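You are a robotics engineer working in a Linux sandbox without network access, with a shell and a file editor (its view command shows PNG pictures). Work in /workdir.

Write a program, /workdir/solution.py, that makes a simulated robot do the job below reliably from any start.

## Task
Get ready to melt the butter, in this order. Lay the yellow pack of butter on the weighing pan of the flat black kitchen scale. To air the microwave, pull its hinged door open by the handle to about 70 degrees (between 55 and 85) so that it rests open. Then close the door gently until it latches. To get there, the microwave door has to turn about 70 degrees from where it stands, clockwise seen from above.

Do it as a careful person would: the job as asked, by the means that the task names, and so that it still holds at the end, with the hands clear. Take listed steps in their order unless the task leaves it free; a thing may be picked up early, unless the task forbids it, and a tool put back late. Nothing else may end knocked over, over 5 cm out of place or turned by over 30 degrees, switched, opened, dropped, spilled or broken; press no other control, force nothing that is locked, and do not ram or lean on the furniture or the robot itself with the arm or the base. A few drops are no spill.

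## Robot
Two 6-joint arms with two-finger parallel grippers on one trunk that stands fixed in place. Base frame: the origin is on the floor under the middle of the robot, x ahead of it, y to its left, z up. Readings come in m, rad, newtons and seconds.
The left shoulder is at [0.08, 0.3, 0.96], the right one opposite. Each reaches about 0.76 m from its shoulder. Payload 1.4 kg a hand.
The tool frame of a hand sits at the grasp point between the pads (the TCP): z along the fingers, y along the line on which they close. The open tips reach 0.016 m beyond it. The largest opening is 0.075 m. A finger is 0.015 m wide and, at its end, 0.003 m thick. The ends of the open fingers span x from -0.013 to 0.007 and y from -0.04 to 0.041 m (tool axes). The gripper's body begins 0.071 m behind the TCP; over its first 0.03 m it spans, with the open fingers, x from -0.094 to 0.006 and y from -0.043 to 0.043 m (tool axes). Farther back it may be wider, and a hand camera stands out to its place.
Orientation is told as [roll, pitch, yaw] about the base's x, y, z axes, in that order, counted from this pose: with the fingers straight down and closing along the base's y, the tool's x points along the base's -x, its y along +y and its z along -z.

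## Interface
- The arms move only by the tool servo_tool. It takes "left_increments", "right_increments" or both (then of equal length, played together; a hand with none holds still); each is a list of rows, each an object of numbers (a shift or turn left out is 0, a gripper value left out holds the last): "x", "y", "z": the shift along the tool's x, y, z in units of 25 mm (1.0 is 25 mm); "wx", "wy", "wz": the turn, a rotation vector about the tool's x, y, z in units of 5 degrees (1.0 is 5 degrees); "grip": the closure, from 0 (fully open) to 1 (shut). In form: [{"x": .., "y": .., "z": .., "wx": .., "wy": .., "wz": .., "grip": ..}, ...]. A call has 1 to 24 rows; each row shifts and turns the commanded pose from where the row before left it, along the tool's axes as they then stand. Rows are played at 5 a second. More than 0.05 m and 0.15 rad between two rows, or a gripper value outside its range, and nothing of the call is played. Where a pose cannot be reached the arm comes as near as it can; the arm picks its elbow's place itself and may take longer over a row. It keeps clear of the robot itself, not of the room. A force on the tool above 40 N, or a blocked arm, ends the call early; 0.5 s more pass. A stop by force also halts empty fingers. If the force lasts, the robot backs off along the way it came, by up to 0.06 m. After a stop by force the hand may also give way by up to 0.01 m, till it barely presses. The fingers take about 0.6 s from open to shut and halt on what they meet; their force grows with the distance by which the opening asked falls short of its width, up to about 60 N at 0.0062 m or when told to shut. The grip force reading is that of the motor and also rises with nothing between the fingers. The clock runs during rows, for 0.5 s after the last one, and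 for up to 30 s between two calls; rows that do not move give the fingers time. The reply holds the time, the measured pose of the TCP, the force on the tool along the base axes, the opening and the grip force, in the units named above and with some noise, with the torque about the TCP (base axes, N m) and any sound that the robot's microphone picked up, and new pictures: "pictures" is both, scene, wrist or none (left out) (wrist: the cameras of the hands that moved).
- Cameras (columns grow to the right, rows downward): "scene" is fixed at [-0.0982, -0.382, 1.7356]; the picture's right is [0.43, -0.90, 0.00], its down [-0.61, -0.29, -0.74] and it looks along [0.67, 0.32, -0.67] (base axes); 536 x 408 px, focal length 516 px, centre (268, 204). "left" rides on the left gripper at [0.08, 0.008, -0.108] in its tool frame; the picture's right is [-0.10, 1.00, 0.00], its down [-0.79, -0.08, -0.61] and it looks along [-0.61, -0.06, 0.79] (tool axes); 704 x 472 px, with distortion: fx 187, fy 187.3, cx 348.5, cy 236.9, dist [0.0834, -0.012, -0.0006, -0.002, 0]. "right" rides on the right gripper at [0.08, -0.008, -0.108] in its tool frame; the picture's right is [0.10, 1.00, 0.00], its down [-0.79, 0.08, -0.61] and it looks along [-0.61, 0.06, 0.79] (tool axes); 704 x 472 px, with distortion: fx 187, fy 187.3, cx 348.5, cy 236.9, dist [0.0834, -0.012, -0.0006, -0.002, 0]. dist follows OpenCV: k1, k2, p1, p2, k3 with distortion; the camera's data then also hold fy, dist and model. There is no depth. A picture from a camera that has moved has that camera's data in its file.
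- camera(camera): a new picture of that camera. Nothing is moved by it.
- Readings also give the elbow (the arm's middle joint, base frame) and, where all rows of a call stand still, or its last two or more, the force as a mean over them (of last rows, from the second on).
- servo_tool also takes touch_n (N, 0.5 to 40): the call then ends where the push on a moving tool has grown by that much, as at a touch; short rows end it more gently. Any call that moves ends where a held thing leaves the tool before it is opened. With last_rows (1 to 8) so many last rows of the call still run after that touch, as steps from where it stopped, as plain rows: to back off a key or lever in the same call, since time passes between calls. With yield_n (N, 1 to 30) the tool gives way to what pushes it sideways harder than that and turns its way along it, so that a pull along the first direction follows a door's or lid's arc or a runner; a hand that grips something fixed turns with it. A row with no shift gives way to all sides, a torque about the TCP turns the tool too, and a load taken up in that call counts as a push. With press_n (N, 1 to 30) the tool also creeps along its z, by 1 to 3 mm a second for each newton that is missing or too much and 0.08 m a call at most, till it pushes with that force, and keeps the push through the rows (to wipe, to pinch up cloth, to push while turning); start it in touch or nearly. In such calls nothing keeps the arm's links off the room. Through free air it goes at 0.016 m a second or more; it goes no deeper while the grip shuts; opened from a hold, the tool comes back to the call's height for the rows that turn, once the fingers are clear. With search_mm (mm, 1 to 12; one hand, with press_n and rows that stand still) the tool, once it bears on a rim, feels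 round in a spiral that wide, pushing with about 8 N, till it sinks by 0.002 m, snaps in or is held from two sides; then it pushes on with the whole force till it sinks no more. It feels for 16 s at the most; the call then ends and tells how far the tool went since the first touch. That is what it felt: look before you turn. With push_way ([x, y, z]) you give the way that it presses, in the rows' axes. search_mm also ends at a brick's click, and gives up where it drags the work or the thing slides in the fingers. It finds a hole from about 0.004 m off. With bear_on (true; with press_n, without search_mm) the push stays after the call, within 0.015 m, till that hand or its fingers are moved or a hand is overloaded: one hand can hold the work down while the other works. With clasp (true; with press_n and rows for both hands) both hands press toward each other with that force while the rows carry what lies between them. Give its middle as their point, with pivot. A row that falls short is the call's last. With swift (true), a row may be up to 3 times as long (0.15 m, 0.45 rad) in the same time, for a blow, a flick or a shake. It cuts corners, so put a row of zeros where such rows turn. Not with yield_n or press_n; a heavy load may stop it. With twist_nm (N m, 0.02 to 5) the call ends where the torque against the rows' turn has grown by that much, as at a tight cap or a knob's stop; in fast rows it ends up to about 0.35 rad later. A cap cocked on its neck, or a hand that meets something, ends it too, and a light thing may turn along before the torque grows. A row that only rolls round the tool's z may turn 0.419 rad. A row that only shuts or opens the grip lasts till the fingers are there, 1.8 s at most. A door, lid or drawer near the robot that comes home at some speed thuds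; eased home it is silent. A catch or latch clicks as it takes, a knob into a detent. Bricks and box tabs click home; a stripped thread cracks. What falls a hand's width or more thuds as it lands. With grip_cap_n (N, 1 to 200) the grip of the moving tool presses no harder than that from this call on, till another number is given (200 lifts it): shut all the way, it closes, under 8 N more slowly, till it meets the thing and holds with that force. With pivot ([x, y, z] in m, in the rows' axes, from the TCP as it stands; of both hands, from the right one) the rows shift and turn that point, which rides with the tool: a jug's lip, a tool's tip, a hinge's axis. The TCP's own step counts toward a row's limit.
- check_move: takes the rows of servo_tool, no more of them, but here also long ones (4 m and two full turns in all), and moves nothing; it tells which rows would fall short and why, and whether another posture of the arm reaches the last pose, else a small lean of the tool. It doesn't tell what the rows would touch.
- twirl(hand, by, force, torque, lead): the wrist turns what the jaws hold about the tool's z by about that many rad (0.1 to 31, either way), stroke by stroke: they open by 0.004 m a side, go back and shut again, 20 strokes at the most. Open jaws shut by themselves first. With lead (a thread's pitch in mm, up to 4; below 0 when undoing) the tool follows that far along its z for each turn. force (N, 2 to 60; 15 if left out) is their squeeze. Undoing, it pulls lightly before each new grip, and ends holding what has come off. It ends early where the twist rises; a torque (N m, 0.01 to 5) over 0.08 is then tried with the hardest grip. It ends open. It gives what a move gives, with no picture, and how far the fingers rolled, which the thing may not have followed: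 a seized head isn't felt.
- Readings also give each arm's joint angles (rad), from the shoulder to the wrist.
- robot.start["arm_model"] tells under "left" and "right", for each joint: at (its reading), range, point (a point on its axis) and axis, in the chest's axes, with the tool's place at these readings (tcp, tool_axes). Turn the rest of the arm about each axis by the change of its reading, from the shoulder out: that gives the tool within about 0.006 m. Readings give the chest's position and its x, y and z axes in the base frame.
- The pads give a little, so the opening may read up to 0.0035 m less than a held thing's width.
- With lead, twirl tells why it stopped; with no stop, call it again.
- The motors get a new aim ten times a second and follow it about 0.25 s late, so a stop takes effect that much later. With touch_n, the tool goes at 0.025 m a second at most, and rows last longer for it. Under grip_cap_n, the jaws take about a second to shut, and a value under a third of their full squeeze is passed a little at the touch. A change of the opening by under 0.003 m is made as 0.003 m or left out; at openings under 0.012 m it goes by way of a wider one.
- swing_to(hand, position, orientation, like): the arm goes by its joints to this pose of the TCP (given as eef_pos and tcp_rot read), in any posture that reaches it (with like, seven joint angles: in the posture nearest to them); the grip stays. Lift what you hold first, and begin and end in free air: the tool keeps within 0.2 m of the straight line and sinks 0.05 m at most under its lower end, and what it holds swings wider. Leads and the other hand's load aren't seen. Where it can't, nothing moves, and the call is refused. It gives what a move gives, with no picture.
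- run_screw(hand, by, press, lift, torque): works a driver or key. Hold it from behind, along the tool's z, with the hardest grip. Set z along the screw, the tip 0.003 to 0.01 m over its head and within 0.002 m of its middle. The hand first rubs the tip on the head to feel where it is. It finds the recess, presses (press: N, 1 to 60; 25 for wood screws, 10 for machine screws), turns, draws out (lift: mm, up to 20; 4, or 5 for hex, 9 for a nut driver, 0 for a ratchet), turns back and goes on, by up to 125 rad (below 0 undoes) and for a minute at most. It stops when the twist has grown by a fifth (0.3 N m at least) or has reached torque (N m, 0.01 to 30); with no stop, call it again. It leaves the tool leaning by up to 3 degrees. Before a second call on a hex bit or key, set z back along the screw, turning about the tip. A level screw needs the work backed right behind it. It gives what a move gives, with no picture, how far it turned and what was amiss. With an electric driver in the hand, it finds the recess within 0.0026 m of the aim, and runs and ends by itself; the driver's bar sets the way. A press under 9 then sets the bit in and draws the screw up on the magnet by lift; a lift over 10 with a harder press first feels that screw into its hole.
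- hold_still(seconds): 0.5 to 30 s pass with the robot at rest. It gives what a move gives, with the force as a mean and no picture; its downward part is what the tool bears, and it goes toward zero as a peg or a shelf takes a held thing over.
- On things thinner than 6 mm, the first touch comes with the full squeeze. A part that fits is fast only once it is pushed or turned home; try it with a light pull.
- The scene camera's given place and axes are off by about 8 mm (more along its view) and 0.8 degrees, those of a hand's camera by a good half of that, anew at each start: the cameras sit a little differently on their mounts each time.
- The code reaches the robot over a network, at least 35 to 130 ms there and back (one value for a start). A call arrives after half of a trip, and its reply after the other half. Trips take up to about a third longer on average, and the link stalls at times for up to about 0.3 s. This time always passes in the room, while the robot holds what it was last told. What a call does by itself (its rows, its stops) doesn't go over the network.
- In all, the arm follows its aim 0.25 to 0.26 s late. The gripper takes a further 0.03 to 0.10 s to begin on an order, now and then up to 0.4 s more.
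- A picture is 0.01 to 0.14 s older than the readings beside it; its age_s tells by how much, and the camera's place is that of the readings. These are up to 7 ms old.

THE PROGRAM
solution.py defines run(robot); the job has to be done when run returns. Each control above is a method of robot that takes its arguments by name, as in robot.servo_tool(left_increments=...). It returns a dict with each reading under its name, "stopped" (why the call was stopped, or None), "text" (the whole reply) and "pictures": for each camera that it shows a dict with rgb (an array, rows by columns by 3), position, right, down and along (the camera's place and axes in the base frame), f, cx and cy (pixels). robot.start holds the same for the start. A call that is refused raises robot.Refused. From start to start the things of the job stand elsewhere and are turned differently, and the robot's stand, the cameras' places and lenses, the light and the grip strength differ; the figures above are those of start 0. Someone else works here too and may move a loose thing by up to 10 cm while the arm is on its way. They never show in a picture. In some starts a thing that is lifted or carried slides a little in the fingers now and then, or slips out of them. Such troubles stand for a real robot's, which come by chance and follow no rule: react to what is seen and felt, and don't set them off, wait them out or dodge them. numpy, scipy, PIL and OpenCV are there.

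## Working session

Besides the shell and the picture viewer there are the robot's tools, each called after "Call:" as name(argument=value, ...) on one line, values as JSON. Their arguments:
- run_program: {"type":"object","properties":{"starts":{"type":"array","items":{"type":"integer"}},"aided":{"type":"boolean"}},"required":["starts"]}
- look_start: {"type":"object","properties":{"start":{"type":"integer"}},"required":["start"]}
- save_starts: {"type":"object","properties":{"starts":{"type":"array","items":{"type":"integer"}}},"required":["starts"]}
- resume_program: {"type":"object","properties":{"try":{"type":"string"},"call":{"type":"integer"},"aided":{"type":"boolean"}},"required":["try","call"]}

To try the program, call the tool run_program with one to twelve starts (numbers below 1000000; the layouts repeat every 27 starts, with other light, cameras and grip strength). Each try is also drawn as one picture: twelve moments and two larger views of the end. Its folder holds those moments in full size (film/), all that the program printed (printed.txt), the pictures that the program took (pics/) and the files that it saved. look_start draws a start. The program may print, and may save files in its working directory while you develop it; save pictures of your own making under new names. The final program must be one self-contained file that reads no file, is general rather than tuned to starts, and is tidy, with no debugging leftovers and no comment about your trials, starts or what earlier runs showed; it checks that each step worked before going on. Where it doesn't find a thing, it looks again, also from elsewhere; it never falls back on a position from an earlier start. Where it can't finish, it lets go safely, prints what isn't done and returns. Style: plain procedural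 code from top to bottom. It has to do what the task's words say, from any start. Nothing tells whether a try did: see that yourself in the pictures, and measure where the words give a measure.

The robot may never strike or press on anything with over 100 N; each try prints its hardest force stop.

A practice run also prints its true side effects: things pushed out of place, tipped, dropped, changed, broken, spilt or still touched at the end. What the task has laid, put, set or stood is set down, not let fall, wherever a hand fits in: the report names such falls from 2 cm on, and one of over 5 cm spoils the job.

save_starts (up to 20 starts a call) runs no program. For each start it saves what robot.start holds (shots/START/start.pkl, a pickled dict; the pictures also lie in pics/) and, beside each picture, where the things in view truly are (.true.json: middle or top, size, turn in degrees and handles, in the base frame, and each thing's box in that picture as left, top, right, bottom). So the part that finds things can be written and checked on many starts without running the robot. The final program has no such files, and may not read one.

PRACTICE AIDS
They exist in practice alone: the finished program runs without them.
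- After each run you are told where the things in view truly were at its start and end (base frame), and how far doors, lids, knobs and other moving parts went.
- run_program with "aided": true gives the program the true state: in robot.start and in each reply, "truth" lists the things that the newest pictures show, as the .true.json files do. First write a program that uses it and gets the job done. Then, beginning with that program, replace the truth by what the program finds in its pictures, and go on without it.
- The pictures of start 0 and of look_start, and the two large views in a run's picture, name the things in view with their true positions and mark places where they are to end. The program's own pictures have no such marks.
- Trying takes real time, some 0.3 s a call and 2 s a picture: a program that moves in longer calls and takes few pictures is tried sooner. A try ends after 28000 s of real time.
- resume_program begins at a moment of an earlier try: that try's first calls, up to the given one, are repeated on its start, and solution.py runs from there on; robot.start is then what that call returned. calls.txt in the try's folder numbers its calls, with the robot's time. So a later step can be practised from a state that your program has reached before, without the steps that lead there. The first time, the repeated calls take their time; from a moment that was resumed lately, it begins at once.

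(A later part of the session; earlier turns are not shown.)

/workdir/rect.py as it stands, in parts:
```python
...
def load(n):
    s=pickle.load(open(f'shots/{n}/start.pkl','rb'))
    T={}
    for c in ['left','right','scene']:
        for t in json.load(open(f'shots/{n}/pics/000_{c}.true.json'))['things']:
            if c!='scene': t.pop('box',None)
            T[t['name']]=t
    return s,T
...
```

View /workdir/runs/022_start1021/film.png

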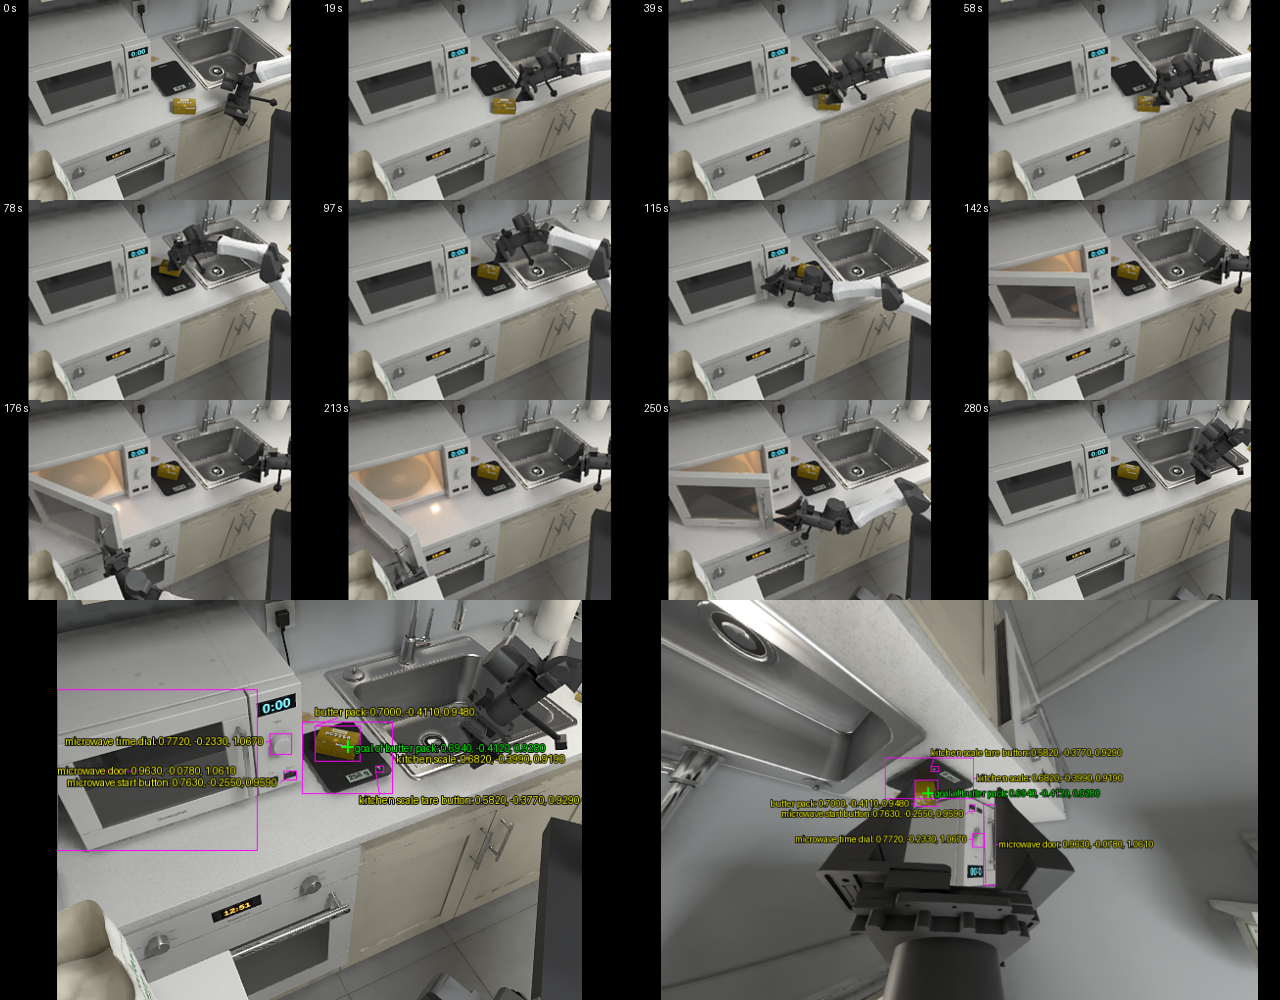

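```bash
cd /workdir; for n in 1018 1021 1000; do echo $n; ls runs/022_start$n/pics | grep png | tr '\n' ' '; echo; done; head -5 runs/022_start1021/calls.txt; grep -v "servo_tool$" runs/022_start*/calls.txt | grep -v hold_still | head -20
```

```text
1018
000_left.png 000_right.png 000_scene.png 004_right.png 006_right.png 009_right.png 014_right.png 025_right.png 030_right.png 033_right.png 036_right.png 042_right.png 045_right.png 049_right.png 053_right.png 059_right.png 060_left.png 065_right.png 070_right.png 084_right.png 091_left.png 095_left.png 110_left.png 112_left.png 115_left.png 119_left.png 132_left.png 137_right.png 142_right.png 153_right.png 157_right.png 
1021
000_left.png 000_right.png 000_scene.png 004_right.png 006_right.png 011_right.png 013_right.png 025_right.png 033_right.png 037_right.png 041_right.png 049_right.png 054_right.png 061_right.png 065_right.png 070_right.png 071_left.png 076_right.png 081_right.png 099_right.png 105_left.png 109_left.png 123_left.png 125_left.png 128_left.png 132_left.png 145_left.png 150_right.png 155_right.png 166_right.png 168_right.png 
1000
000_left.png 000_right.png 000_scene.png 003_right.png 006_right.png 009_right.png 011_right.png 021_right.png 023_right.png 028_right.png 031_right.png 038_right.png 040_left.png 044_right.png 049_right.png 062_right.png 068_left.png 072_left.png 086_left.png 089_left.png 091_left.png 096_left.png 109_left.png 115_right.png 120_right.png 131_right.png 134_right.png 
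1 1.8 s servo_tool
2 5.6 s servo_tool
3 6.3 s servo_tool
4 10.0 s servo_tool
5 10.7 s servo_tool
```

```bash
cd /workdir; python3 - <<'E'
import cv2,numpy as np,json
rows=[]
for n,ids in ((1021,'011 013 025 033 037 041'),(1018,'009 014 025 030 033 036')):
    r=[]
    for i in ids.split():
        im=cv2.imread(f'runs/022_start{n}/pics/{i}_right.png')[60:400,150:550]
        im=cv2.resize(im,(300,255));cv2.putText(im,f'{n} {i}',(4,16),0,.5,(0,255,0),1);r.append(im)
        j=json.load(open(f'runs/022_start{n}/pics/{i}_right.json'));print(n,i,np.round(j['position'],3))
    rows+= [np.hstack(r[:3]),np.hstack(r[3:])]
cv2.imwrite('/tmp/m.png',np.vstack(rows))
E
sed -n 8,34p runs/022_start1021/calls.txt | awk '{printf "%s:%s ",$1,$2}'; echo; sed -n 8,34p runs/022_start1018/calls.txt | awk '{printf "%s:%s ",$1,$2}'
```

```text
1021 011 [ 0.395 -0.292  0.997]
1021 013 [ 0.416 -0.285  0.961]
1021 025 [ 0.444 -0.277  0.952]
1021 033 [ 0.39  -0.304  1.02 ]
1021 037 [ 0.374 -0.308  0.994]
1021 041 [ 0.403 -0.298  0.964]
1018 009 [ 0.466 -0.095  1.023]
1018 014 [ 0.478 -0.106  0.988]
1018 025 [ 0.492 -0.128  0.965]
1018 030 [ 0.458 -0.136  1.074]
1018 033 [ 0.461 -0.113  1.003]
1018 036 [ 0.476 -0.131  0.966]
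8:20.9 9:23.6 10:24.4 11:26.8 12:27.6 13:29.4 14:30.5 15:31.5 16:32.5 17:33.2 18:34.0 19:34.8 20:35.5 21:39.0 22:40.6 23:41.5 24:42.8 25:44.8 26:45.5 27:51.9 28:53.1 29:53.9 30:56.9 31:57.8 32:58.6 33:61.3 34:63.1 
8:24.5 9:25.2 10:26.0 11:26.7 12:29.6 13:30.3 14:31.1 15:31.9 16:32.7 17:34.6 18:35.8 19:36.7 20:37.7 21:42.1 22:44.1 23:46.0 24:46.8 25:55.2 26:55.9 27:58.5 28:59.2 29:60.0 30:62.8 31:64.6 32:65.7 33:66.7 34:67.4 
```

View /tmp/m.png

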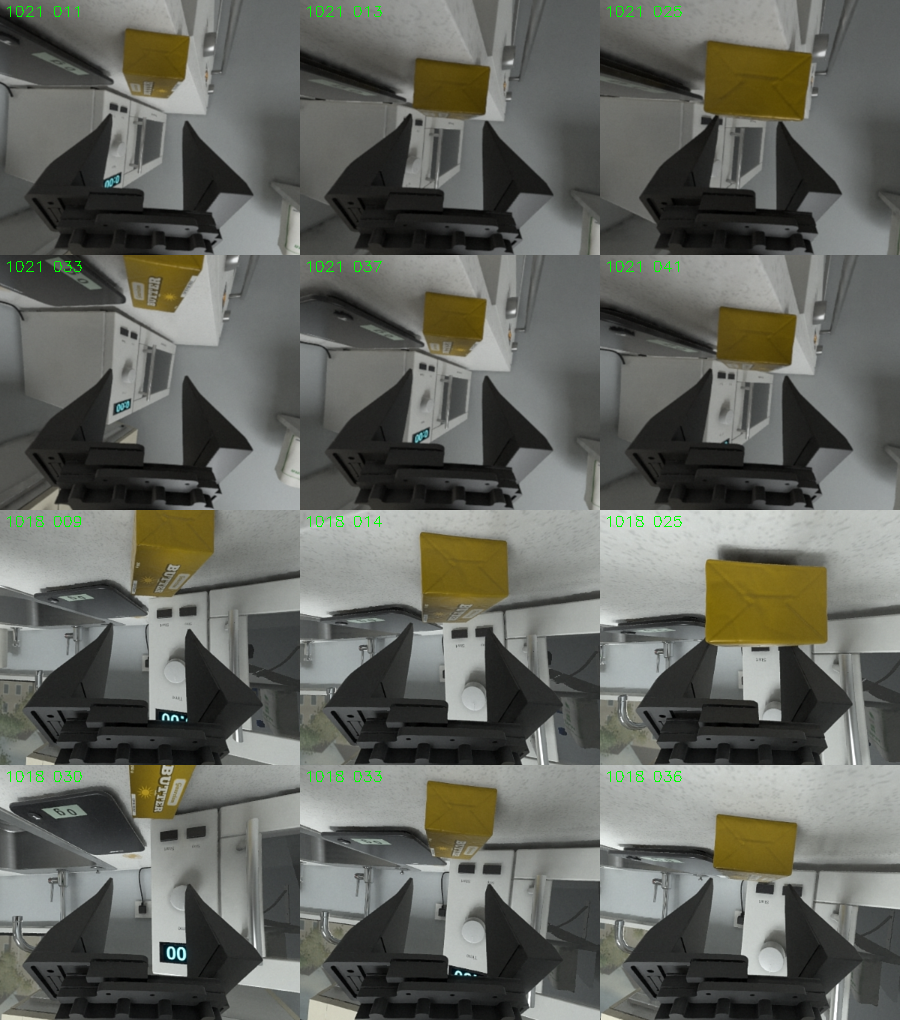

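```bash
cd /workdir; cp solution.py final_solution.py; md5sum solution.py; cat > solution.py <<'E'
def run(robot):
    print("\n".join(l for l in robot.start["text"].split("\n") if not l.startswith(("left", "chest"))))
E
```

```text
dd46ec69aeb36c2f7a597535f85ea53a  solution.py
```

Call:
resume_program(try="runs/022_start1021", call=21)

```text
start 1021: the program ran to its end; ended at 39 s after 0 calls; force stops 0; side effects: butter pack is still touched; picture: runs/023_start1021/film.png
truly, at the start (base frame, m): butter pack middle [0.568, -0.231, 0.93], turned -161.0 degrees; kitchen scale pan top [0.694, -0.412, 0.928], turned -135.0 degrees; microwave door middle [0.963, -0.078, 1.061], turned to 0.0 degrees (shut 0.0, open 100.0); kitchen scale tare button middle [0.582, -0.377, 0.929], slid to -0.0 (shut 0.0, open 0.002); kitchen scale middle [0.682, -0.399, 0.919], turned -135.0 degrees; oven temperature dial middle [0.647, -0.081, 0.816], turned to -0.0 degrees (shut 0.0, open 260.0)
truly, at the end (base frame, m): butter pack middle [0.551, -0.251, 0.942], turned -164.0 degrees; kitchen scale pan top [0.694, -0.412, 0.928], turned -135.0 degrees; microwave door middle [0.963, -0.078, 1.061], turned to 0.0 degrees (shut 0.0, open 100.0); kitchen scale tare button middle [0.582, -0.377, 0.929], slid to -0.0 (shut 0.0, open 0.002); kitchen scale middle [0.682, -0.399, 0.919], turned -135.0 degrees; microwave start button middle [0.763, -0.255, 0.959], slid to -0.0 (shut 0.0, open 0.002); microwave time dial middle [0.772, -0.233, 1.067], turned to -0.0 degrees (shut 0.0, open 330.0); microwave stop button middle [0.794, -0.224, 0.959], slid to -0.0 (shut 0.0, open 0.002); oven temperature dial middle [0.647, -0.081, 0.816], turned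 to -0.0 degrees (shut 0.0, open 260.0)
truly, parts that move: microwave door turns from 0 (shut) to 100 (open) degrees: 0 at the start, 0 to 0 on the way, 0 at the end; kitchen scale tare button slides from 0 (shut) to 2 (open) mm: -0 at the start, -0 to -0 on the way, -0 at the end; oven temperature dial turns from 0 (shut) to 260 (open) degrees: -0 at the start, -0 to -0 on the way, -0 at the end; microwave time dial turns from 0 (shut) to 330 (open) degrees: -0 at the start, -0 to -0 on the way, -0 at the end; microwave start button slides from 0 (shut) to 2 (open) mm: -0 at the start, -0 to -0 on the way, -0 at the end; microwave stop button slides from 0 (shut) to 2 (open) mm: -0 at the start, -0 to -0 on the way, -0 at the end
time: 39.0
right_eef_pos: [0.558, -0.2505, 0.9695]
right_tcp_rot: [0.032, -0.902, 0.229]
right_force: [-0.1, 1.2, -5.7]
right_moment: [-0.04, -0.11, -0.04]
right_width: 0.0614
right_grip_force: 27.8
right_joint angles: [0.052, 0.293, 0.0, 1.754, 0.204, 1.401, -0.11]
right_elbow: [0.1561, -0.295, 1.2129]
right joints allow a turn about the tool's z of: [2.094, -1.92]
```

Call:
resume_program(try="runs/022_start1018", call=21)

```text
start 1018: the program ran to its end; ended at 42 s after 0 calls; force stops 0; side effects: butter pack was let fall 3 cm into its place; picture: runs/024_start1018/film.png
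truly, at the start (base frame, m): butter pack middle [0.554, -0.231, 0.93], turned -72.0 degrees; kitchen scale pan top [0.549, -0.478, 0.928], turned -135.0 degrees; microwave door middle [0.822, -0.148, 1.061], turned to 0.0 degrees (shut 0.0, open 100.0); oven temperature dial middle [0.505, -0.152, 0.816], turned to -0.0 degrees (shut 0.0, open 260.0); kitchen scale tare button middle [0.436, -0.443, 0.929], slid to -0.0 (shut 0.0, open 0.002); kitchen scale middle [0.536, -0.465, 0.919], turned -135.0 degrees; microwave start button middle [0.622, -0.325, 0.959], slid to -0.0 (shut 0.0, open 0.002); microwave stop button middle [0.653, -0.294, 0.959], slid to -0.0 (shut 0.0, open 0.002); microwave time dial middle [0.631, -0.303, 1.067], turned to -0.0 degrees (shut 0.0, open 330.0); salt shaker middle [0.291, 0.496, 1.254], turned -45.0 degrees; pepper mill middle [0.351, 0.45, 1.3], turned -45.0 degrees; white vinegar bottle middle [0.425, 0.404, 1.326], turned -45.0 degrees
truly, at the end (base frame, m): butter pack middle [0.558, -0.27, 0.93], turned -62.0 degrees; kitchen scale pan top [0.549, -0.478, 0.928], turned -135.0 degrees; microwave door middle [0.822, -0.148, 1.061], turned to 0.0 degrees (shut 0.0, open 100.0); microwave start button middle [0.622, -0.325, 0.959], slid to -0.0 (shut 0.0, open 0.002); microwave stop button middle [0.653, -0.294, 0.959], slid to -0.0 (shut 0.0, open 0.002); kitchen scale middle [0.536, -0.465, 0.919], turned -135.0 degrees; kitchen scale tare button middle [0.436, -0.443, 0.929], slid to -0.0 (shut 0.0, open 0.002); oven temperature dial middle [0.505, -0.152, 0.816], turned to -0.0 degrees (shut 0.0, open 260.0); microwave turntable middle [0.943, -0.282, 0.958], turned to 0.0 degrees (shut 0.0, open 90.0); salt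 shaker middle [0.291, 0.496, 1.254], turned -45.0 degrees; pepper mill middle [0.351, 0.45, 1.3], turned -45.0 degrees; white vinegar bottle middle [0.425, 0.404, 1.326], turned -45.0 degrees
truly, parts that move: microwave door turns from 0 (shut) to 100 (open) degrees: 0 at the start, 0 to 0 on the way, 0 at the end; oven temperature dial turns from 0 (shut) to 260 (open) degrees: -0 at the start, -0 to -0 on the way, -0 at the end; kitchen scale tare button slides from 0 (shut) to 2 (open) mm: -0 at the start, -0 to -0 on the way, -0 at the end; microwave start button slides from 0 (shut) to 2 (open) mm: -0 at the start, -0 to -0 on the way, -0 at the end; microwave stop button slides from 0 (shut) to 2 (open) mm: -0 at the start, -0 to -0 on the way, -0 at the end; microwave time dial turns from 0 (shut) to 330 (open) degrees: -0 at the start, -0 to -0 on the way, -0 at the end; microwave turntable turns from 0 (shut) to 90 (open) degrees: 0 at the start, 0 to 0 on the way, 0 at the end; oven mode dial turns from 0 (shut) to 270 (open) degrees: 0 at the start, 0 to 0 on the way, 0 at the end
time: 42.1
right_eef_pos: [0.5607, -0.2873, 0.9974]
right_tcp_rot: [0.149, -0.89, -1.166]
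right_force: [5.8, 3.0, 1.4]
right_moment: [0.0, 0.02, -0.08]
right_width: 0.0401
right_grip_force: 0.0
right_joint angles: [0.213, 0.588, 0.0, 1.131, 0.986, 2.384, 1.121]
right_elbow: [0.223, -0.2651, 1.1801]
right joints allow a turn about the tool's z of: [0.873, -3.316]
stopped in row 6 (right hand): the held thing left the tool; the commanded pose is now the measured one
```

```bash
cd /workdir; cp final_solution.py solution.py; md5sum solution.py runs/022_start1000/solution.py
```

```text
dd46ec69aeb36c2f7a597535f85ea53a  solution.py
dd46ec69aeb36c2f7a597535f85ea53a  runs/022_start1000/solution.py
```

Call:
run_program(starts=[1998,2001,2003,2005,2006,2009,2011,2014,2016,2018,2019,2024])

```text
start 1998: the program ran to its end; ended at 286 s after 126 calls; force stops 0; side effects: none; picture: runs/025_start1998/film.png
truly, at the start (base frame, m): butter pack middle [0.636, -0.18, 0.93], turned -143.0 degrees; kitchen scale pan top [0.553, -0.431, 0.928], turned -135.0 degrees; microwave door middle [0.822, -0.148, 1.061], turned to 0.0 degrees (shut 0.0, open 100.0); kitchen scale tare button middle [0.441, -0.397, 0.929], slid to -0.0 (shut 0.0, open 0.002); oven temperature dial middle [0.505, -0.152, 0.816], turned to -0.0 degrees (shut 0.0, open 260.0); kitchen scale middle [0.54, -0.419, 0.919], turned -135.0 degrees; microwave start button middle [0.622, -0.325, 0.959], slid to -0.0 (shut 0.0, open 0.002); microwave stop button middle [0.653, -0.294, 0.959], slid to -0.0 (shut 0.0, open 0.002); microwave time dial middle [0.631, -0.303, 1.067], turned to -0.0 degrees (shut 0.0, open 330.0); salt shaker middle [0.291, 0.496, 1.254], turned -45.0 degrees; pepper mill middle [0.351, 0.45, 1.3], turned -45.0 degrees; white vinegar bottle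 middle [0.425, 0.404, 1.326], turned -45.0 degrees
truly, at the end (base frame, m): butter pack middle [0.554, -0.431, 0.948], turned -147.0 degrees; kitchen scale pan top [0.553, -0.431, 0.928], turned -135.0 degrees; microwave door middle [0.822, -0.148, 1.061], turned to -0.0 degrees (shut 0.0, open 100.0); kitchen scale tare button middle [0.441, -0.397, 0.929], slid to -0.0 (shut 0.0, open 0.002); kitchen scale middle [0.54, -0.419, 0.919], turned -135.0 degrees; microwave time dial middle [0.631, -0.303, 1.067], turned to -0.0 degrees (shut 0.0, open 330.0); microwave start button middle [0.622, -0.325, 0.959], slid to -0.0 (shut 0.0, open 0.002); microwave stop button middle [0.653, -0.294, 0.959], slid to -0.0 (shut 0.0, open 0.002); oven temperature dial middle [0.505, -0.152, 0.816], turned to -0.0 degrees (shut 0.0, open 260.0)
truly, parts that move: microwave door turns from 0 (shut) to 100 (open) degrees: 0 at the start, 0 to 65.7 on the way, -0 at the end; kitchen scale tare button slides from 0 (shut) to 2 (open) mm: -0 at the start, -0 to -0 on the way, -0 at the end; oven temperature dial turns from 0 (shut) to 260 (open) degrees: -0 at the start, -0 to -0 on the way, -0 at the end; microwave start button slides from 0 (shut) to 2 (open) mm: -0 at the start, -0 to -0 on the way, -0 at the end; microwave stop button slides from 0 (shut) to 2 (open) mm: -0 at the start, -0 to -0 on the way, -0 at the end; microwave time dial turns from 0 (shut) to 330 (open) degrees: -0 at the start, -0 to -0 on the way, -0 at the end; oven mode dial turns from 0 (shut) to 270 (open) degrees: 0 at the start, 0 to 0 on the way, 0 at the end; oven door turns from 0 (shut) to 88 (open) degrees: -0 at the start, -0 to -0 on the way, -0 at the end
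Done: the butter is on the scale, and the microwave is aired and latched.

start 2001: the program ran to its end; ended at 266 s after 110 calls; force stops 0; side effects: none; picture: runs/025_start2001/film.png
truly, at the start (base frame, m): butter pack middle [0.731, -0.132, 0.93], turned -176.0 degrees; kitchen scale pan top [0.642, -0.43, 0.928], turned -135.0 degrees; microwave door middle [0.893, -0.078, 1.061], turned to 0.0 degrees (shut 0.0, open 100.0); kitchen scale tare button middle [0.53, -0.395, 0.929], slid to -0.0 (shut 0.0, open 0.002); oven temperature dial middle [0.576, -0.081, 0.816], turned to -0.0 degrees (shut 0.0, open 260.0); kitchen scale middle [0.629, -0.417, 0.919], turned -135.0 degrees; microwave start button middle [0.692, -0.255, 0.959], slid to -0.0 (shut 0.0, open 0.002); microwave stop button middle [0.724, -0.224, 0.959], slid to -0.0 (shut 0.0, open 0.002); microwave time dial middle [0.702, -0.233, 1.067], turned to -0.0 degrees (shut 0.0, open 330.0); oven mode dial middle [0.816, 0.159, 0.816], turned to 0.0 degrees (shut 0.0, open 270.0)
truly, at the end (base frame, m): butter pack middle [0.65, -0.428, 0.948], turned -179.0 degrees; kitchen scale pan top [0.642, -0.43, 0.928], turned -135.0 degrees; microwave door middle [0.893, -0.078, 1.061], turned to -0.0 degrees (shut 0.0, open 100.0); kitchen scale tare button middle [0.53, -0.395, 0.929], slid to -0.0 (shut 0.0, open 0.002); kitchen scale middle [0.629, -0.417, 0.919], turned -135.0 degrees; microwave time dial middle [0.702, -0.233, 1.067], turned to -0.0 degrees (shut 0.0, open 330.0); microwave start button middle [0.692, -0.255, 0.959], slid to -0.0 (shut 0.0, open 0.002); microwave stop button middle [0.724, -0.224, 0.959], slid to -0.0 (shut 0.0, open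 0.002); oven temperature dial middle [0.576, -0.081, 0.816], turned to -0.0 degrees (shut 0.0, open 260.0)
truly, parts that move: microwave door turns from 0 (shut) to 100 (open) degrees: 0 at the start, 0 to 70.2 on the way, -0 at the end; kitchen scale tare button slides from 0 (shut) to 2 (open) mm: -0 at the start, -0 to -0 on the way, -0 at the end; oven temperature dial turns from 0 (shut) to 260 (open) degrees: -0 at the start, -0 to -0 on the way, -0 at the end; microwave start button slides from 0 (shut) to 2 (open) mm: -0 at the start, -0 to -0 on the way, -0 at the end; microwave stop button slides from 0 (shut) to 2 (open) mm: -0 at the start, -0 to -0 on the way, -0 at the end; microwave time dial turns from 0 (shut) to 330 (open) degrees: -0 at the start, -0 to -0 on the way, -0 at the end; oven mode dial turns from 0 (shut) to 270 (open) degrees: 0 at the start, 0 to 0 on the way, 0 at the end; microwave turntable turns from 0 (shut) to 90 (open) degrees: 0 at the start, 0 to 0 on the way, 0 at the end
Done: the butter is on the scale, and the microwave is aired and latched.

start 2003: the program ran to its end; ended at 287 s after 120 calls; force stops 0; side effects: none; picture: runs/025_start2003/film.png
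truly, at the start (base frame, m): butter pack middle [0.514, -0.226, 0.93], turned 144.0 degrees; kitchen scale pan top [0.506, -0.479, 0.928], turned -135.0 degrees; microwave door middle [0.822, -0.148, 1.061], turned to 0.0 degrees (shut 0.0, open 100.0); kitchen scale tare button middle [0.393, -0.444, 0.929], slid to -0.0 (shut 0.0, open 0.002); oven temperature dial middle [0.505, -0.152, 0.816], turned to -0.0 degrees (shut 0.0, open 260.0); kitchen scale middle [0.493, -0.466, 0.919], turned -135.0 degrees; microwave start button middle [0.622, -0.325, 0.959], slid to -0.0 (shut 0.0, open 0.002); microwave stop button middle [0.653, -0.294, 0.959], slid to -0.0 (shut 0.0, open 0.002); microwave time dial middle [0.631, -0.303, 1.067], turned to -0.0 degrees (shut 0.0, open 330.0); salt shaker middle [0.291, 0.496, 1.254], turned -45.0 degrees; pepper mill middle [0.351, 0.45, 1.3], turned -45.0 degrees; white vinegar bottle middle [0.425, 0.404, 1.326], turned -45.0 degrees
truly, at the end (base frame, m): butter pack middle [0.51, -0.481, 0.948], turned 151.0 degrees; kitchen scale pan top [0.506, -0.479, 0.928], turned -135.0 degrees; microwave door middle [0.822, -0.148, 1.061], turned to -0.0 degrees (shut 0.0, open 100.0); kitchen scale tare button middle [0.393, -0.444, 0.929], slid to -0.0 (shut 0.0, open 0.002); kitchen scale middle [0.493, -0.466, 0.919], turned -135.0 degrees; microwave time dial middle [0.631, -0.303, 1.067], turned to -0.0 degrees (shut 0.0, open 330.0); microwave start button middle [0.622, -0.325, 0.959], slid to -0.0 (shut 0.0, open 0.002); microwave stop button middle [0.653, -0.294, 0.959], slid to -0.0 (shut 0.0, open 0.002); oven temperature dial middle [0.505, -0.152, 0.816], turned to -0.0 degrees (shut 0.0, open 260.0)
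truly, parts that move: microwave door turns from 0 (shut) to 100 (open) degrees: 0 at the start, 0 to 65.7 on the way, -0 at the end; kitchen scale tare button slides from 0 (shut) to 2 (open) mm: -0 at the start, -0 to -0 on the way, -0 at the end; oven temperature dial turns from 0 (shut) to 260 (open) degrees: -0 at the start, -0 to -0 on the way, -0 at the end; microwave start button slides from 0 (shut) to 2 (open) mm: -0 at the start, -0 to -0 on the way, -0 at the end; microwave stop button slides from 0 (shut) to 2 (open) mm: -0 at the start, -0 to -0 on the way, -0 at the end; microwave time dial turns from 0 (shut) to 330 (open) degrees: -0 at the start, -0 to -0 on the way, -0 at the end; oven mode dial turns from 0 (shut) to 270 (open) degrees: 0 at the start, 0 to 0 on the way, 0 at the end; microwave turntable turns from 0 (shut) to 90 (open) degrees: 0 at the start, 0 to 0 on the way, 0 at the end
Done: the butter is on the scale, and the microwave is aired and latched.

start 2005: the program ran to its end; ended at 254 s after 110 calls; force stops 0; side effects: none; picture: runs/025_start2005/film.png
truly, at the start (base frame, m): butter pack middle [0.504, -0.309, 0.93], turned -42.0 degrees; kitchen scale pan top [0.527, -0.528, 0.928], turned -135.0 degrees; microwave door middle [0.857, -0.184, 1.061], turned to 0.0 degrees (shut 0.0, open 100.0); kitchen scale tare button middle [0.414, -0.494, 0.929], slid to -0.0 (shut 0.0, open 0.002); oven temperature dial middle [0.541, -0.187, 0.816], turned to -0.0 degrees (shut 0.0, open 260.0); kitchen scale middle [0.514, -0.515, 0.919], turned -135.0 degrees; microwave start button middle [0.657, -0.361, 0.959], slid to -0.0 (shut 0.0, open 0.002); microwave stop button middle [0.688, -0.33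, 0.959], slid to -0.0 (shut 0.0, open 0.002); microwave time dial middle [0.666, -0.339, 1.067], turned to -0.0 degrees (shut 0.0, open 330.0)
truly, at the end (base frame, m): butter pack middle [0.528, -0.531, 0.948], turned -45.0 degrees; kitchen scale pan top [0.527, -0.528, 0.928], turned -135.0 degrees; microwave door middle [0.857, -0.184, 1.061], turned to 0.0 degrees (shut 0.0, open 100.0); kitchen scale tare button middle [0.414, -0.494, 0.929], slid to -0.0 (shut 0.0, open 0.002); kitchen scale middle [0.514, -0.515, 0.919], turned -135.0 degrees; microwave time dial middle [0.666, -0.339, 1.067], turned to -0.0 degrees (shut 0.0, open 330.0); microwave start button middle [0.657, -0.361, 0.959], slid to -0.0 (shut 0.0, open 0.002); microwave stop button middle [0.688, -0.33, 0.959], slid to -0.0 (shut 0.0, open 0.002); oven temperature dial middle [0.541, -0.187, 0.816], turned to -0.0 degrees (shut 0.0, open 260.0)
truly, parts that move: microwave door turns from 0 (shut) to 100 (open) degrees: 0 at the start, 0 to 66.5 on the way, 0 at the end; kitchen scale tare button slides from 0 (shut) to 2 (open) mm: -0 at the start, -0 to -0 on the way, -0 at the end; oven temperature dial turns from 0 (shut) to 260 (open) degrees: -0 at the start, -0 to -0 on the way, -0 at the end; microwave start button slides from 0 (shut) to 2 (open) mm: -0 at the start, -0 to -0 on the way, -0 at the end; microwave stop button slides from 0 (shut) to 2 (open) mm: -0 at the start, -0 to -0 on the way, -0 at the end; microwave time dial turns from 0 (shut) to 330 (open) degrees: -0 at the start, -0 to -0 on the way, -0 at the end; microwave turntable turns from 0 (shut) to 90 (open) degrees: 0 at the start, 0 to 0 on the way, 0 at the end; oven mode dial turns from 0 (shut) to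 270 (open) degrees: 0 at the start, 0 to 0 on the way, 0 at the end
Done: the butter is on the scale, and the microwave is aired and latched.

start 2006: the program ran to its end; ended at 251 s after 105 calls; force stops 0; side effects: none; picture: runs/025_start2006/film.png
truly, at the start (base frame, m): butter pack middle [0.629, -0.158, 0.93], turned 36.0 degrees; kitchen scale pan top [0.554, -0.501, 0.928], turned -135.0 degrees; microwave door middle [0.822, -0.219, 1.061], turned to 0.0 degrees (shut 0.0, open 100.0); kitchen scale tare button middle [0.441, -0.467, 0.929], slid to -0.0 (shut 0.0, open 0.002); oven temperature dial middle [0.505, -0.222, 0.816], turned to -0.0 degrees (shut 0.0, open 260.0); kitchen scale middle [0.541, -0.489, 0.919], turned -135.0 degrees; microwave start button middle [0.622, -0.396, 0.959], slid to -0.0 (shut 0.0, open 0.002); microwave stop button middle [0.653, -0.365, 0.959], slid to -0.0 (shut 0.0, open 0.002); microwave time dial middle [0.631, -0.374, 1.067], turned to -0.0 degrees (shut 0.0, open 330.0); salt shaker middle [0.291, 0.425, 1.254], turned -45.0 degrees; pepper mill middle [0.351, 0.379, 1.3], turned -45.0 degrees
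truly, at the end (base frame, m): butter pack middle [0.555, -0.505, 0.948], turned 1.0 degrees; kitchen scale pan top [0.554, -0.501, 0.928], turned -135.0 degrees; microwave door middle [0.822, -0.219, 1.061], turned to -0.0 degrees (shut 0.0, open 100.0); kitchen scale tare button middle [0.441, -0.467, 0.929], slid to -0.0 (shut 0.0, open 0.002); microwave time dial middle [0.631, -0.374, 1.067], turned to -0.0 degrees (shut 0.0, open 330.0); microwave start button middle [0.622, -0.396, 0.959], slid to -0.0 (shut 0.0, open 0.002); kitchen scale middle [0.541, -0.489, 0.919], turned -135.0 degrees; microwave stop button middle [0.653, -0.365, 0.959], slid to -0.0 (shut 0.0, open 0.002); oven temperature dial middle [0.505, -0.222, 0.816], turned to -0.0 degrees (shut 0.0, open 260.0); salt shaker middle [0.291, 0.425, 1.254], turned -45.0 degrees; pepper mill middle [0.351, 0.379, 1.3], turned -45.0 degrees
truly, parts that move: microwave door turns from 0 (shut) to 100 (open) degrees: 0 at the start, 0 to 59.6 on the way, -0 at the end; kitchen scale tare button slides from 0 (shut) to 2 (open) mm: -0 at the start, -0 to -0 on the way, -0 at the end; oven temperature dial turns from 0 (shut) to 260 (open) degrees: -0 at the start, -0 to -0 on the way, -0 at the end; microwave start button slides from 0 (shut) to 2 (open) mm: -0 at the start, -0 to -0 on the way, -0 at the end; microwave stop button slides from 0 (shut) to 2 (open) mm: -0 at the start, -0 to -0 on the way, -0 at the end; microwave time dial turns from 0 (shut) to 330 (open) degrees: -0 at the start, -0 to -0 on the way, -0 at the end; oven mode dial turns from 0 (shut) to 270 (open) degrees: 0 at the start, 0 to 0 on the way, 0 at the end; microwave turntable turns from 0 (shut) to 90 (open) degrees: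 0 at the start, 0 to 0 on the way, 0 at the end
Done: the butter is on the scale, and the microwave is aired and latched.

start 2009: the program ran to its end; ended at 297 s after 122 calls; force stops 2, the hardest at 40 N; side effects: none; picture: runs/025_start2009/film.png
truly, at the start (base frame, m): butter pack middle [0.544, -0.25, 0.93], turned -143.0 degrees; kitchen scale pan top [0.634, -0.421, 0.928], turned -135.0 degrees; microwave door middle [0.963, -0.078, 1.061], turned to 0.0 degrees (shut 0.0, open 100.0); kitchen scale middle [0.621, -0.409, 0.919], turned -135.0 degrees; oven temperature dial middle [0.647, -0.081, 0.816], turned to -0.0 degrees (shut 0.0, open 260.0)
truly, at the end (base frame, m): butter pack middle [0.639, -0.428, 0.948], turned -178.0 degrees; kitchen scale pan top [0.634, -0.421, 0.928], turned -135.0 degrees; microwave door middle [0.963, -0.078, 1.061], turned to -0.0 degrees (shut 0.0, open 100.0); kitchen scale tare button middle [0.521, -0.387, 0.929], slid to -0.0 (shut 0.0, open 0.002); kitchen scale middle [0.621, -0.409, 0.919], turned -135.0 degrees; microwave time dial middle [0.772, -0.233, 1.067], turned to -0.0 degrees (shut 0.0, open 330.0); microwave start button middle [0.763, -0.255, 0.959], slid to -0.0 (shut 0.0, open 0.002); microwave stop button middle [0.794, -0.224, 0.959], slid to -0.0 (shut 0.0, open 0.002); oven temperature dial middle [0.647, -0.081, 0.816], turned to -0.0 degrees (shut 0.0, open 260.0)
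truly, parts that move: microwave door turns from 0 (shut) to 100 (open) degrees: 0 at the start, 0 to 69.8 on the way, -0 at the end; oven temperature dial turns from 0 (shut) to 260 (open) degrees: -0 at the start, -0 to -0 on the way, -0 at the end; microwave time dial turns from 0 (shut) to 330 (open) degrees: -0 at the start, -0 to -0 on the way, -0 at the end; microwave start button slides from 0 (shut) to 2 (open) mm: -0 at the start, -0 to -0 on the way, -0 at the end; microwave stop button slides from 0 (shut) to 2 (open) mm: -0 at the start, -0 to -0 on the way, -0 at the end; kitchen scale tare button slides from 0 (shut) to 2 (open) mm: -0 at the start, -0 to -0 on the way, -0 at the end; tap spout turns from 0 (shut) to 60 (open) degrees: 0 at the start, 0 to 0 on the way, 0 at the end; microwave turntable turns from 0 (shut) to 90 (open) degrees: 0 at the start, 0 to 0 on the way, 0 at the end
Done: the butter is on the scale, and the microwave is aired and latched.

start 2011: the program ran to its end; ended at 248 s after 110 calls; force stops 0; side effects: none; picture: runs/025_start2011/film.png
truly, at the start (base frame, m): butter pack middle [0.592, -0.274, 0.93], turned -54.0 degrees; kitchen scale pan top [0.516, -0.516, 0.928], turned -135.0 degrees; microwave door middle [0.786, -0.184, 1.061], turned to 0.0 degrees (shut 0.0, open 100.0); oven temperature dial middle [0.47, -0.187, 0.816], turned to -0.0 degrees (shut 0.0, open 260.0); kitchen scale tare button middle [0.404, -0.482, 0.929], slid to -0.0 (shut 0.0, open 0.002); microwave start button middle [0.586, -0.361, 0.959], slid to -0.0 (shut 0.0, open 0.002); kitchen scale middle [0.503, -0.503, 0.919], turned -135.0 degrees; microwave stop button middle [0.617, -0.33, 0.959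], slid to -0.0 (shut 0.0, open 0.002); microwave time dial middle [0.595, -0.339, 1.067], turned to -0.0 degrees (shut 0.0, open 330.0)
truly, at the end (base frame, m): butter pack middle [0.52, -0.516, 0.948], turned -60.0 degrees; microwave door middle [0.786, -0.184, 1.061], turned to -0.0 degrees (shut 0.0, open 100.0); microwave time dial middle [0.595, -0.339, 1.067], turned to -0.0 degrees (shut 0.0, open 330.0); kitchen scale tare button middle [0.404, -0.482, 0.929], slid to -0.0 (shut 0.0, open 0.002); microwave start button middle [0.586, -0.361, 0.959], slid to -0.0 (shut 0.0, open 0.002); microwave stop button middle [0.617, -0.33, 0.959], slid to -0.0 (shut 0.0, open 0.002); kitchen scale middle [0.503, -0.503, 0.919], turned -135.0 degrees; oven temperature dial middle [0.47, -0.187, 0.816], turned to -0.0 degrees (shut 0.0, open 260.0)
truly, parts that move: microwave door turns from 0 (shut) to 100 (open) degrees: 0 at the start, 0 to 62 on the way, -0 at the end; oven temperature dial turns from 0 (shut) to 260 (open) degrees: -0 at the start, -0 to -0 on the way, -0 at the end; kitchen scale tare button slides from 0 (shut) to 2 (open) mm: -0 at the start, -0 to -0 on the way, -0 at the end; microwave start button slides from 0 (shut) to 2 (open) mm: -0 at the start, -0 to -0 on the way, -0 at the end; microwave stop button slides from 0 (shut) to 2 (open) mm: -0 at the start, -0 to -0 on the way, -0 at the end; microwave time dial turns from 0 (shut) to 330 (open) degrees: -0 at the start, -0 to -0 on the way, -0 at the end; microwave turntable turns from 0 (shut) to 90 (open) degrees: 0 at the start, 0 to 0 on the way, 0 at the end; oven mode dial turns from 0 (shut) to 270 (open) degrees: 0 at the start, 0 to 0 on the way, 0 at the end
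Done: the butter is on the scale, and the microwave is aired and latched.

start 2014: the program ran to its end; ended at 267 s after 116 calls; force stops 0; side effects: none; picture: runs/025_start2014/film.png
truly, at the start (base frame, m): butter pack middle [0.626, -0.257, 0.93], turned -17.0 degrees; kitchen scale pan top [0.648, -0.507, 0.928], turned -135.0 degrees; microwave door middle [0.893, -0.148, 1.061], turned to 0.0 degrees (shut 0.0, open 100.0); kitchen scale tare button middle [0.536, -0.472, 0.929], slid to -0.0 (shut 0.0, open 0.002); oven temperature dial middle [0.576, -0.152, 0.816], turned to -0.0 degrees (shut 0.0, open 260.0); kitchen scale middle [0.636, -0.494, 0.919], turned -135.0 degrees; microwave start button middle [0.692, -0.325, 0.959], slid to -0.0 (shut 0.0, open 0.002); microwave stop button middle [0.724, -0.294, 0.959], slid to -0.0 (shut 0.0, open 0.002); pepper mill middle [0.421, 0.45, 1.3], turned -45.0 degrees; microwave time dial middle [0.702, -0.303, 1.067], turned to -0.0 degrees (shut 0.0, open 330.0); white vinegar bottle middle [0.496, 0.404, 1.326], turned -45.0 degrees
truly, at the end (base frame, m): butter pack middle [0.646, -0.511, 0.948], turned -16.0 degrees; kitchen scale pan top [0.648, -0.507, 0.928], turned -135.0 degrees; microwave door middle [0.893, -0.148, 1.061], turned to -0.0 degrees (shut 0.0, open 100.0); kitchen scale tare button middle [0.536, -0.472, 0.929], slid to -0.0 (shut 0.0, open 0.002); microwave time dial middle [0.702, -0.303, 1.067], turned to -0.0 degrees (shut 0.0, open 330.0); microwave start button middle [0.692, -0.325, 0.959], slid to -0.0 (shut 0.0, open 0.002); kitchen scale middle [0.636, -0.494, 0.919], turned -135.0 degrees; microwave stop button middle [0.724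, -0.294, 0.959], slid to -0.0 (shut 0.0, open 0.002); oven temperature dial middle [0.576, -0.152, 0.816], turned to -0.0 degrees (shut 0.0, open 260.0)
truly, parts that move: microwave door turns from 0 (shut) to 100 (open) degrees: 0 at the start, 0 to 68.3 on the way, -0 at the end; kitchen scale tare button slides from 0 (shut) to 2 (open) mm: -0 at the start, -0 to -0 on the way, -0 at the end; oven temperature dial turns from 0 (shut) to 260 (open) degrees: -0 at the start, -0 to -0 on the way, -0 at the end; microwave start button slides from 0 (shut) to 2 (open) mm: -0 at the start, -0 to -0 on the way, -0 at the end; microwave stop button slides from 0 (shut) to 2 (open) mm: -0 at the start, -0 to -0 on the way, -0 at the end; microwave time dial turns from 0 (shut) to 330 (open) degrees: -0 at the start, -0 to -0 on the way, -0 at the end; oven mode dial turns from 0 (shut) to 270 (open) degrees: 0 at the start, 0 to 0 on the way, 0 at the end; microwave turntable turns from 0 (shut) to 90 (open) degrees: 0 at the start, 0 to 0 on the way, 0 at the end
Done: the butter is on the scale, and the microwave is aired and latched.

start 2016: the program ran to its end; ended at 258 s after 110 calls; force stops 0; side effects: none; picture: runs/025_start2016/film.png
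truly, at the start (base frame, m): butter pack middle [0.573, -0.287, 0.93], turned 159.0 degrees; kitchen scale pan top [0.53, -0.53, 0.928], turned -135.0 degrees; microwave door middle [0.786, -0.184, 1.061], turned to 0.0 degrees (shut 0.0, open 100.0); oven temperature dial middle [0.47, -0.187, 0.816], turned to -0.0 degrees (shut 0.0, open 260.0); kitchen scale tare button middle [0.418, -0.496, 0.929], slid to -0.0 (shut 0.0, open 0.002); oven mode dial middle [0.71, 0.053, 0.816], turned to 0.0 degrees (shut 0.0, open 270.0); microwave start button middle [0.586, -0.361, 0.959], slid to -0.0 (shut 0.0, open 0.002); microwave stop button middle [0.617, -0.33, 0.959], slid to -0.0 (shut 0.0, open 0.002); kitchen scale middle [0.518, -0.518, 0.919], turned -135.0 degrees; microwave time dial middle [0.595, -0.339, 1.067], turned to -0.0 degrees (shut 0.0, open 330.0); oven door middle [0.611, -0.088, 0.53], turned to -0.0 degrees (shut 0.0, open 88.0)
truly, at the end (base frame, m): butter pack middle [0.543, -0.53, 0.948], turned 165.0 degrees; kitchen scale pan top [0.53, -0.53, 0.928], turned -135.0 degrees; microwave door middle [0.786, -0.184, 1.061], turned to -0.0 degrees (shut 0.0, open 100.0); microwave time dial middle [0.595, -0.339, 1.067], turned to -0.0 degrees (shut 0.0, open 330.0); kitchen scale tare button middle [0.418, -0.496, 0.929], slid to -0.0 (shut 0.0, open 0.002); microwave start button middle [0.586, -0.361, 0.959], slid to -0.0 (shut 0.0, open 0.002); microwave stop button middle [0.617, -0.33, 0.959], slid to -0.0 (shut 0.0, open 0.002); kitchen scale middle [0.518, -0.518, 0.919], turned -135.0 degrees; oven temperature dial middle [0.47, -0.187, 0.816], turned to -0.0 degrees (shut 0.0, open 260.0)
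truly, parts that move: microwave door turns from 0 (shut) to 100 (open) degrees: 0 at the start, 0 to 63.8 on the way, -0 at the end; oven temperature dial turns from 0 (shut) to 260 (open) degrees: -0 at the start, -0 to -0 on the way, -0 at the end; kitchen scale tare button slides from 0 (shut) to 2 (open) mm: -0 at the start, -0 to -0 on the way, -0 at the end; oven mode dial turns from 0 (shut) to 270 (open) degrees: 0 at the start, 0 to 0 on the way, 0 at the end; microwave start button slides from 0 (shut) to 2 (open) mm: -0 at the start, -0 to -0 on the way, -0 at the end; microwave stop button slides from 0 (shut) to 2 (open) mm: -0 at the start, -0 to -0 on the way, -0 at the end; microwave time dial turns from 0 (shut) to 330 (open) degrees: -0 at the start, -0 to -0 on the way, -0 at the end; oven door turns from 0 (shut) to 88 (open) degrees: -0 at the start, -0 to -0 on the way, -0 at the end
Done: the butter is on the scale, and the microwave is aired and latched.

start 2018: the program ran to its end; ended at 239 s after 104 calls; force stops 0; side effects: none; picture: runs/025_start2018/film.png
truly, at the start (base frame, m): butter pack middle [0.527, -0.272, 0.93], turned -14.0 degrees; kitchen scale pan top [0.465, -0.52, 0.928], turned -135.0 degrees; microwave door middle [0.786, -0.184, 1.061], turned to 0.0 degrees (shut 0.0, open 100.0); kitchen scale tare button middle [0.352, -0.485, 0.929], slid to -0.0 (shut 0.0, open 0.002); kitchen scale middle [0.452, -0.507, 0.919], turned -135.0 degrees; oven mode dial middle [0.71, 0.053, 0.816], turned to 0.0 degrees (shut 0.0, open 270.0); oven temperature dial middle [0.47, -0.187, 0.816], turned to -0.0 degrees (shut 0.0, open 260.0); oven door middle [0.611, -0.088, 0.53], turned to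 -0.0 degrees (shut 0.0, open 88.0); microwave start button middle [0.586, -0.361, 0.959], slid to -0.0 (shut 0.0, open 0.002); microwave time dial middle [0.595, -0.339, 1.067], turned to -0.0 degrees (shut 0.0, open 330.0)
truly, at the end (base frame, m): butter pack middle [0.464, -0.521, 0.948], turned -15.0 degrees; kitchen scale pan top [0.465, -0.52, 0.928], turned -135.0 degrees; microwave door middle [0.786, -0.184, 1.061], turned to -0.0 degrees (shut 0.0, open 100.0); microwave time dial middle [0.595, -0.339, 1.067], turned to -0.0 degrees (shut 0.0, open 330.0); kitchen scale tare button middle [0.352, -0.485, 0.929], slid to -0.0 (shut 0.0, open 0.002); microwave start button middle [0.586, -0.361, 0.959], slid to -0.0 (shut 0.0, open 0.002); kitchen scale middle [0.452, -0.507, 0.919], turned -135.0 degrees; microwave stop button middle [0.617, -0.33, 0.959], slid to -0.0 (shut 0.0, open 0.002); oven temperature dial middle [0.47, -0.187, 0.816], turned to -0.0 degrees (shut 0.0, open 260.0)
truly, parts that move: microwave door turns from 0 (shut) to 100 (open) degrees: 0 at the start, 0 to 62.9 on the way, -0 at the end; kitchen scale tare button slides from 0 (shut) to 2 (open) mm: -0 at the start, -0 to -0 on the way, -0 at the end; oven mode dial turns from 0 (shut) to 270 (open) degrees: 0 at the start, 0 to 0 on the way, 0 at the end; oven temperature dial turns from 0 (shut) to 260 (open) degrees: -0 at the start, -0 to -0 on the way, -0 at the end; oven door turns from 0 (shut) to 88 (open) degrees: -0 at the start, -0 to -0 on the way, -0 at the end; microwave start button slides from 0 (shut) to 2 (open) mm: -0 at the start, -0 to -0 on the way, -0 at the end; microwave time dial turns from 0 (shut) to 330 (open) degrees: -0 at the start, -0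 to -0 on the way, -0 at the end; microwave stop button slides from 0 (shut) to 2 (open) mm: -0 at the start, -0 to -0 on the way, -0 at the end
Done: the butter is on the scale, and the microwave is aired and latched.

start 2019: the program ran to its end; ended at 244 s after 102 calls; force stops 0; side effects: none; picture: runs/025_start2019/film.png
truly, at the start (base frame, m): butter pack middle [0.586, -0.211, 0.93], turned 35.0 degrees; kitchen scale pan top [0.503, -0.482, 0.928], turned -135.0 degrees; microwave door middle [0.822, -0.148, 1.061], turned to 0.0 degrees (shut 0.0, open 100.0); kitchen scale tare button middle [0.39, -0.447, 0.929], slid to -0.0 (shut 0.0, open 0.002); oven temperature dial middle [0.505, -0.152, 0.816], turned to -0.0 degrees (shut 0.0, open 260.0); kitchen scale middle [0.49, -0.469, 0.919], turned -135.0 degrees; microwave start button middle [0.622, -0.325, 0.959], slid to -0.0 (shut 0.0, open 0.002); microwave stop button middle [0.653, -0.294, 0.959], slid to -0.0 (shut 0.0, open 0.002); microwave time dial middle [0.631, -0.303, 1.067], turned to -0.0 degrees (shut 0.0, open 330.0); white vinegar bottle middle [0.425, 0.404, 1.326], turned -45.0 degrees
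truly, at the end (base frame, m): butter pack middle [0.502, -0.484, 0.948], turned 30.0 degrees; kitchen scale pan top [0.503, -0.482, 0.928], turned -135.0 degrees; microwave door middle [0.822, -0.148, 1.061], turned to -0.0 degrees (shut 0.0, open 100.0); kitchen scale tare button middle [0.39, -0.447, 0.929], slid to -0.0 (shut 0.0, open 0.002); kitchen scale middle [0.49, -0.469, 0.919], turned -135.0 degrees; microwave time dial middle [0.631, -0.303, 1.067], turned to -0.0 degrees (shut 0.0, open 330.0); microwave start button middle [0.622, -0.325, 0.959], slid to -0.0 (shut 0.0, open 0.002); microwave stop button middle [0.653, -0.294, 0.959], slid to -0.0 (shut 0.0, open 0.002); oven temperature dial middle [0.505, -0.152, 0.816], turned to -0.0 degrees (shut 0.0, open 260.0)
truly, parts that move: microwave door turns from 0 (shut) to 100 (open) degrees: 0 at the start, 0 to 68.2 on the way, -0 at the end; kitchen scale tare button slides from 0 (shut) to 2 (open) mm: -0 at the start, -0 to -0 on the way, -0 at the end; oven temperature dial turns from 0 (shut) to 260 (open) degrees: -0 at the start, -0 to -0 on the way, -0 at the end; microwave start button slides from 0 (shut) to 2 (open) mm: -0 at the start, -0 to -0 on the way, -0 at the end; microwave stop button slides from 0 (shut) to 2 (open) mm: -0 at the start, -0 to -0 on the way, -0 at the end; microwave time dial turns from 0 (shut) to 330 (open) degrees: -0 at the start, -0 to -0 on the way, -0 at the end; microwave turntable turns from 0 (shut) to 90 (open) degrees: 0 at the start, 0 to 0 on the way, 0 at the end; oven mode dial turns from 0 (shut) to 270 (open) degrees: 0 at the start, 0 to 0 on the way, 0 at the end
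Done: the butter is on the scale, and the microwave is aired and latched.

start 2024: the program ran to its end; ended at 247 s after 107 calls; force stops 0; side effects: none; picture: runs/025_start2024/film.png
truly, at the start (base frame, m): butter pack middle [0.553, -0.239, 0.93], turned -172.0 degrees; kitchen scale pan top [0.52, -0.464, 0.928], turned -135.0 degrees; microwave door middle [0.786, -0.184, 1.061], turned to 0.0 degrees (shut 0.0, open 100.0); oven temperature dial middle [0.47, -0.187, 0.816], turned to -0.0 degrees (shut 0.0, open 260.0); kitchen scale tare button middle [0.408, -0.429, 0.929], slid to -0.0 (shut 0.0, open 0.002); oven mode dial middle [0.71, 0.053, 0.816], turned to 0.0 degrees (shut 0.0, open 270.0); kitchen scale middle [0.508, -0.451, 0.919], turned -135.0 degrees; microwave start button middle [0.586, -0.361, 0.959], slid to -0.0 (shut 0.0, open 0.002); microwave stop button middle [0.617, -0.33, 0.959], slid to -0.0 (shut 0.0, open 0.002); microwave time dial middle [0.595, -0.339, 1.067], turned to -0.0 degrees (shut 0.0, open 330.0); oven door middle [0.611, -0.088, 0.53], turned to -0.0 degrees (shut 0.0, open 88.0)
truly, at the end (base frame, m): butter pack middle [0.521, -0.467, 0.948], turned -165.0 degrees; kitchen scale pan top [0.52, -0.464, 0.928], turned -135.0 degrees; microwave door middle [0.786, -0.184, 1.061], turned to -0.0 degrees (shut 0.0, open 100.0); kitchen scale tare button middle [0.408, -0.429, 0.929], slid to -0.0 (shut 0.0, open 0.002); microwave time dial middle [0.595, -0.339, 1.067], turned to -0.0 degrees (shut 0.0, open 330.0); kitchen scale middle [0.508, -0.451, 0.919], turned -135.0 degrees; microwave start button middle [0.586, -0.361, 0.959], slid to -0.0 (shut 0.0, open 0.002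); microwave stop button middle [0.617, -0.33, 0.959], slid to -0.0 (shut 0.0, open 0.002); oven temperature dial middle [0.47, -0.187, 0.816], turned to -0.0 degrees (shut 0.0, open 260.0); pepper mill middle [0.315, 0.414, 1.3], turned -45.0 degrees
truly, parts that move: microwave door turns from 0 (shut) to 100 (open) degrees: 0 at the start, 0 to 62.8 on the way, -0 at the end; oven temperature dial turns from 0 (shut) to 260 (open) degrees: -0 at the start, -0 to -0 on the way, -0 at the end; kitchen scale tare button slides from 0 (shut) to 2 (open) mm: -0 at the start, -0 to -0 on the way, -0 at the end; oven mode dial turns from 0 (shut) to 270 (open) degrees: 0 at the start, 0 to 0 on the way, 0 at the end; microwave start button slides from 0 (shut) to 2 (open) mm: -0 at the start, -0 to -0 on the way, -0 at the end; microwave stop button slides from 0 (shut) to 2 (open) mm: -0 at the start, -0 to -0 on the way, -0 at the end; microwave time dial turns from 0 (shut) to 330 (open) degrees: -0 at the start, -0 to -0 on the way, -0 at the end; oven door turns from 0 (shut) to 88 (open) degrees: -0 at the start, -0 to -0 on the way, -0 at the end
Done: the butter is on the scale, and the microwave is aired and latched.
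```

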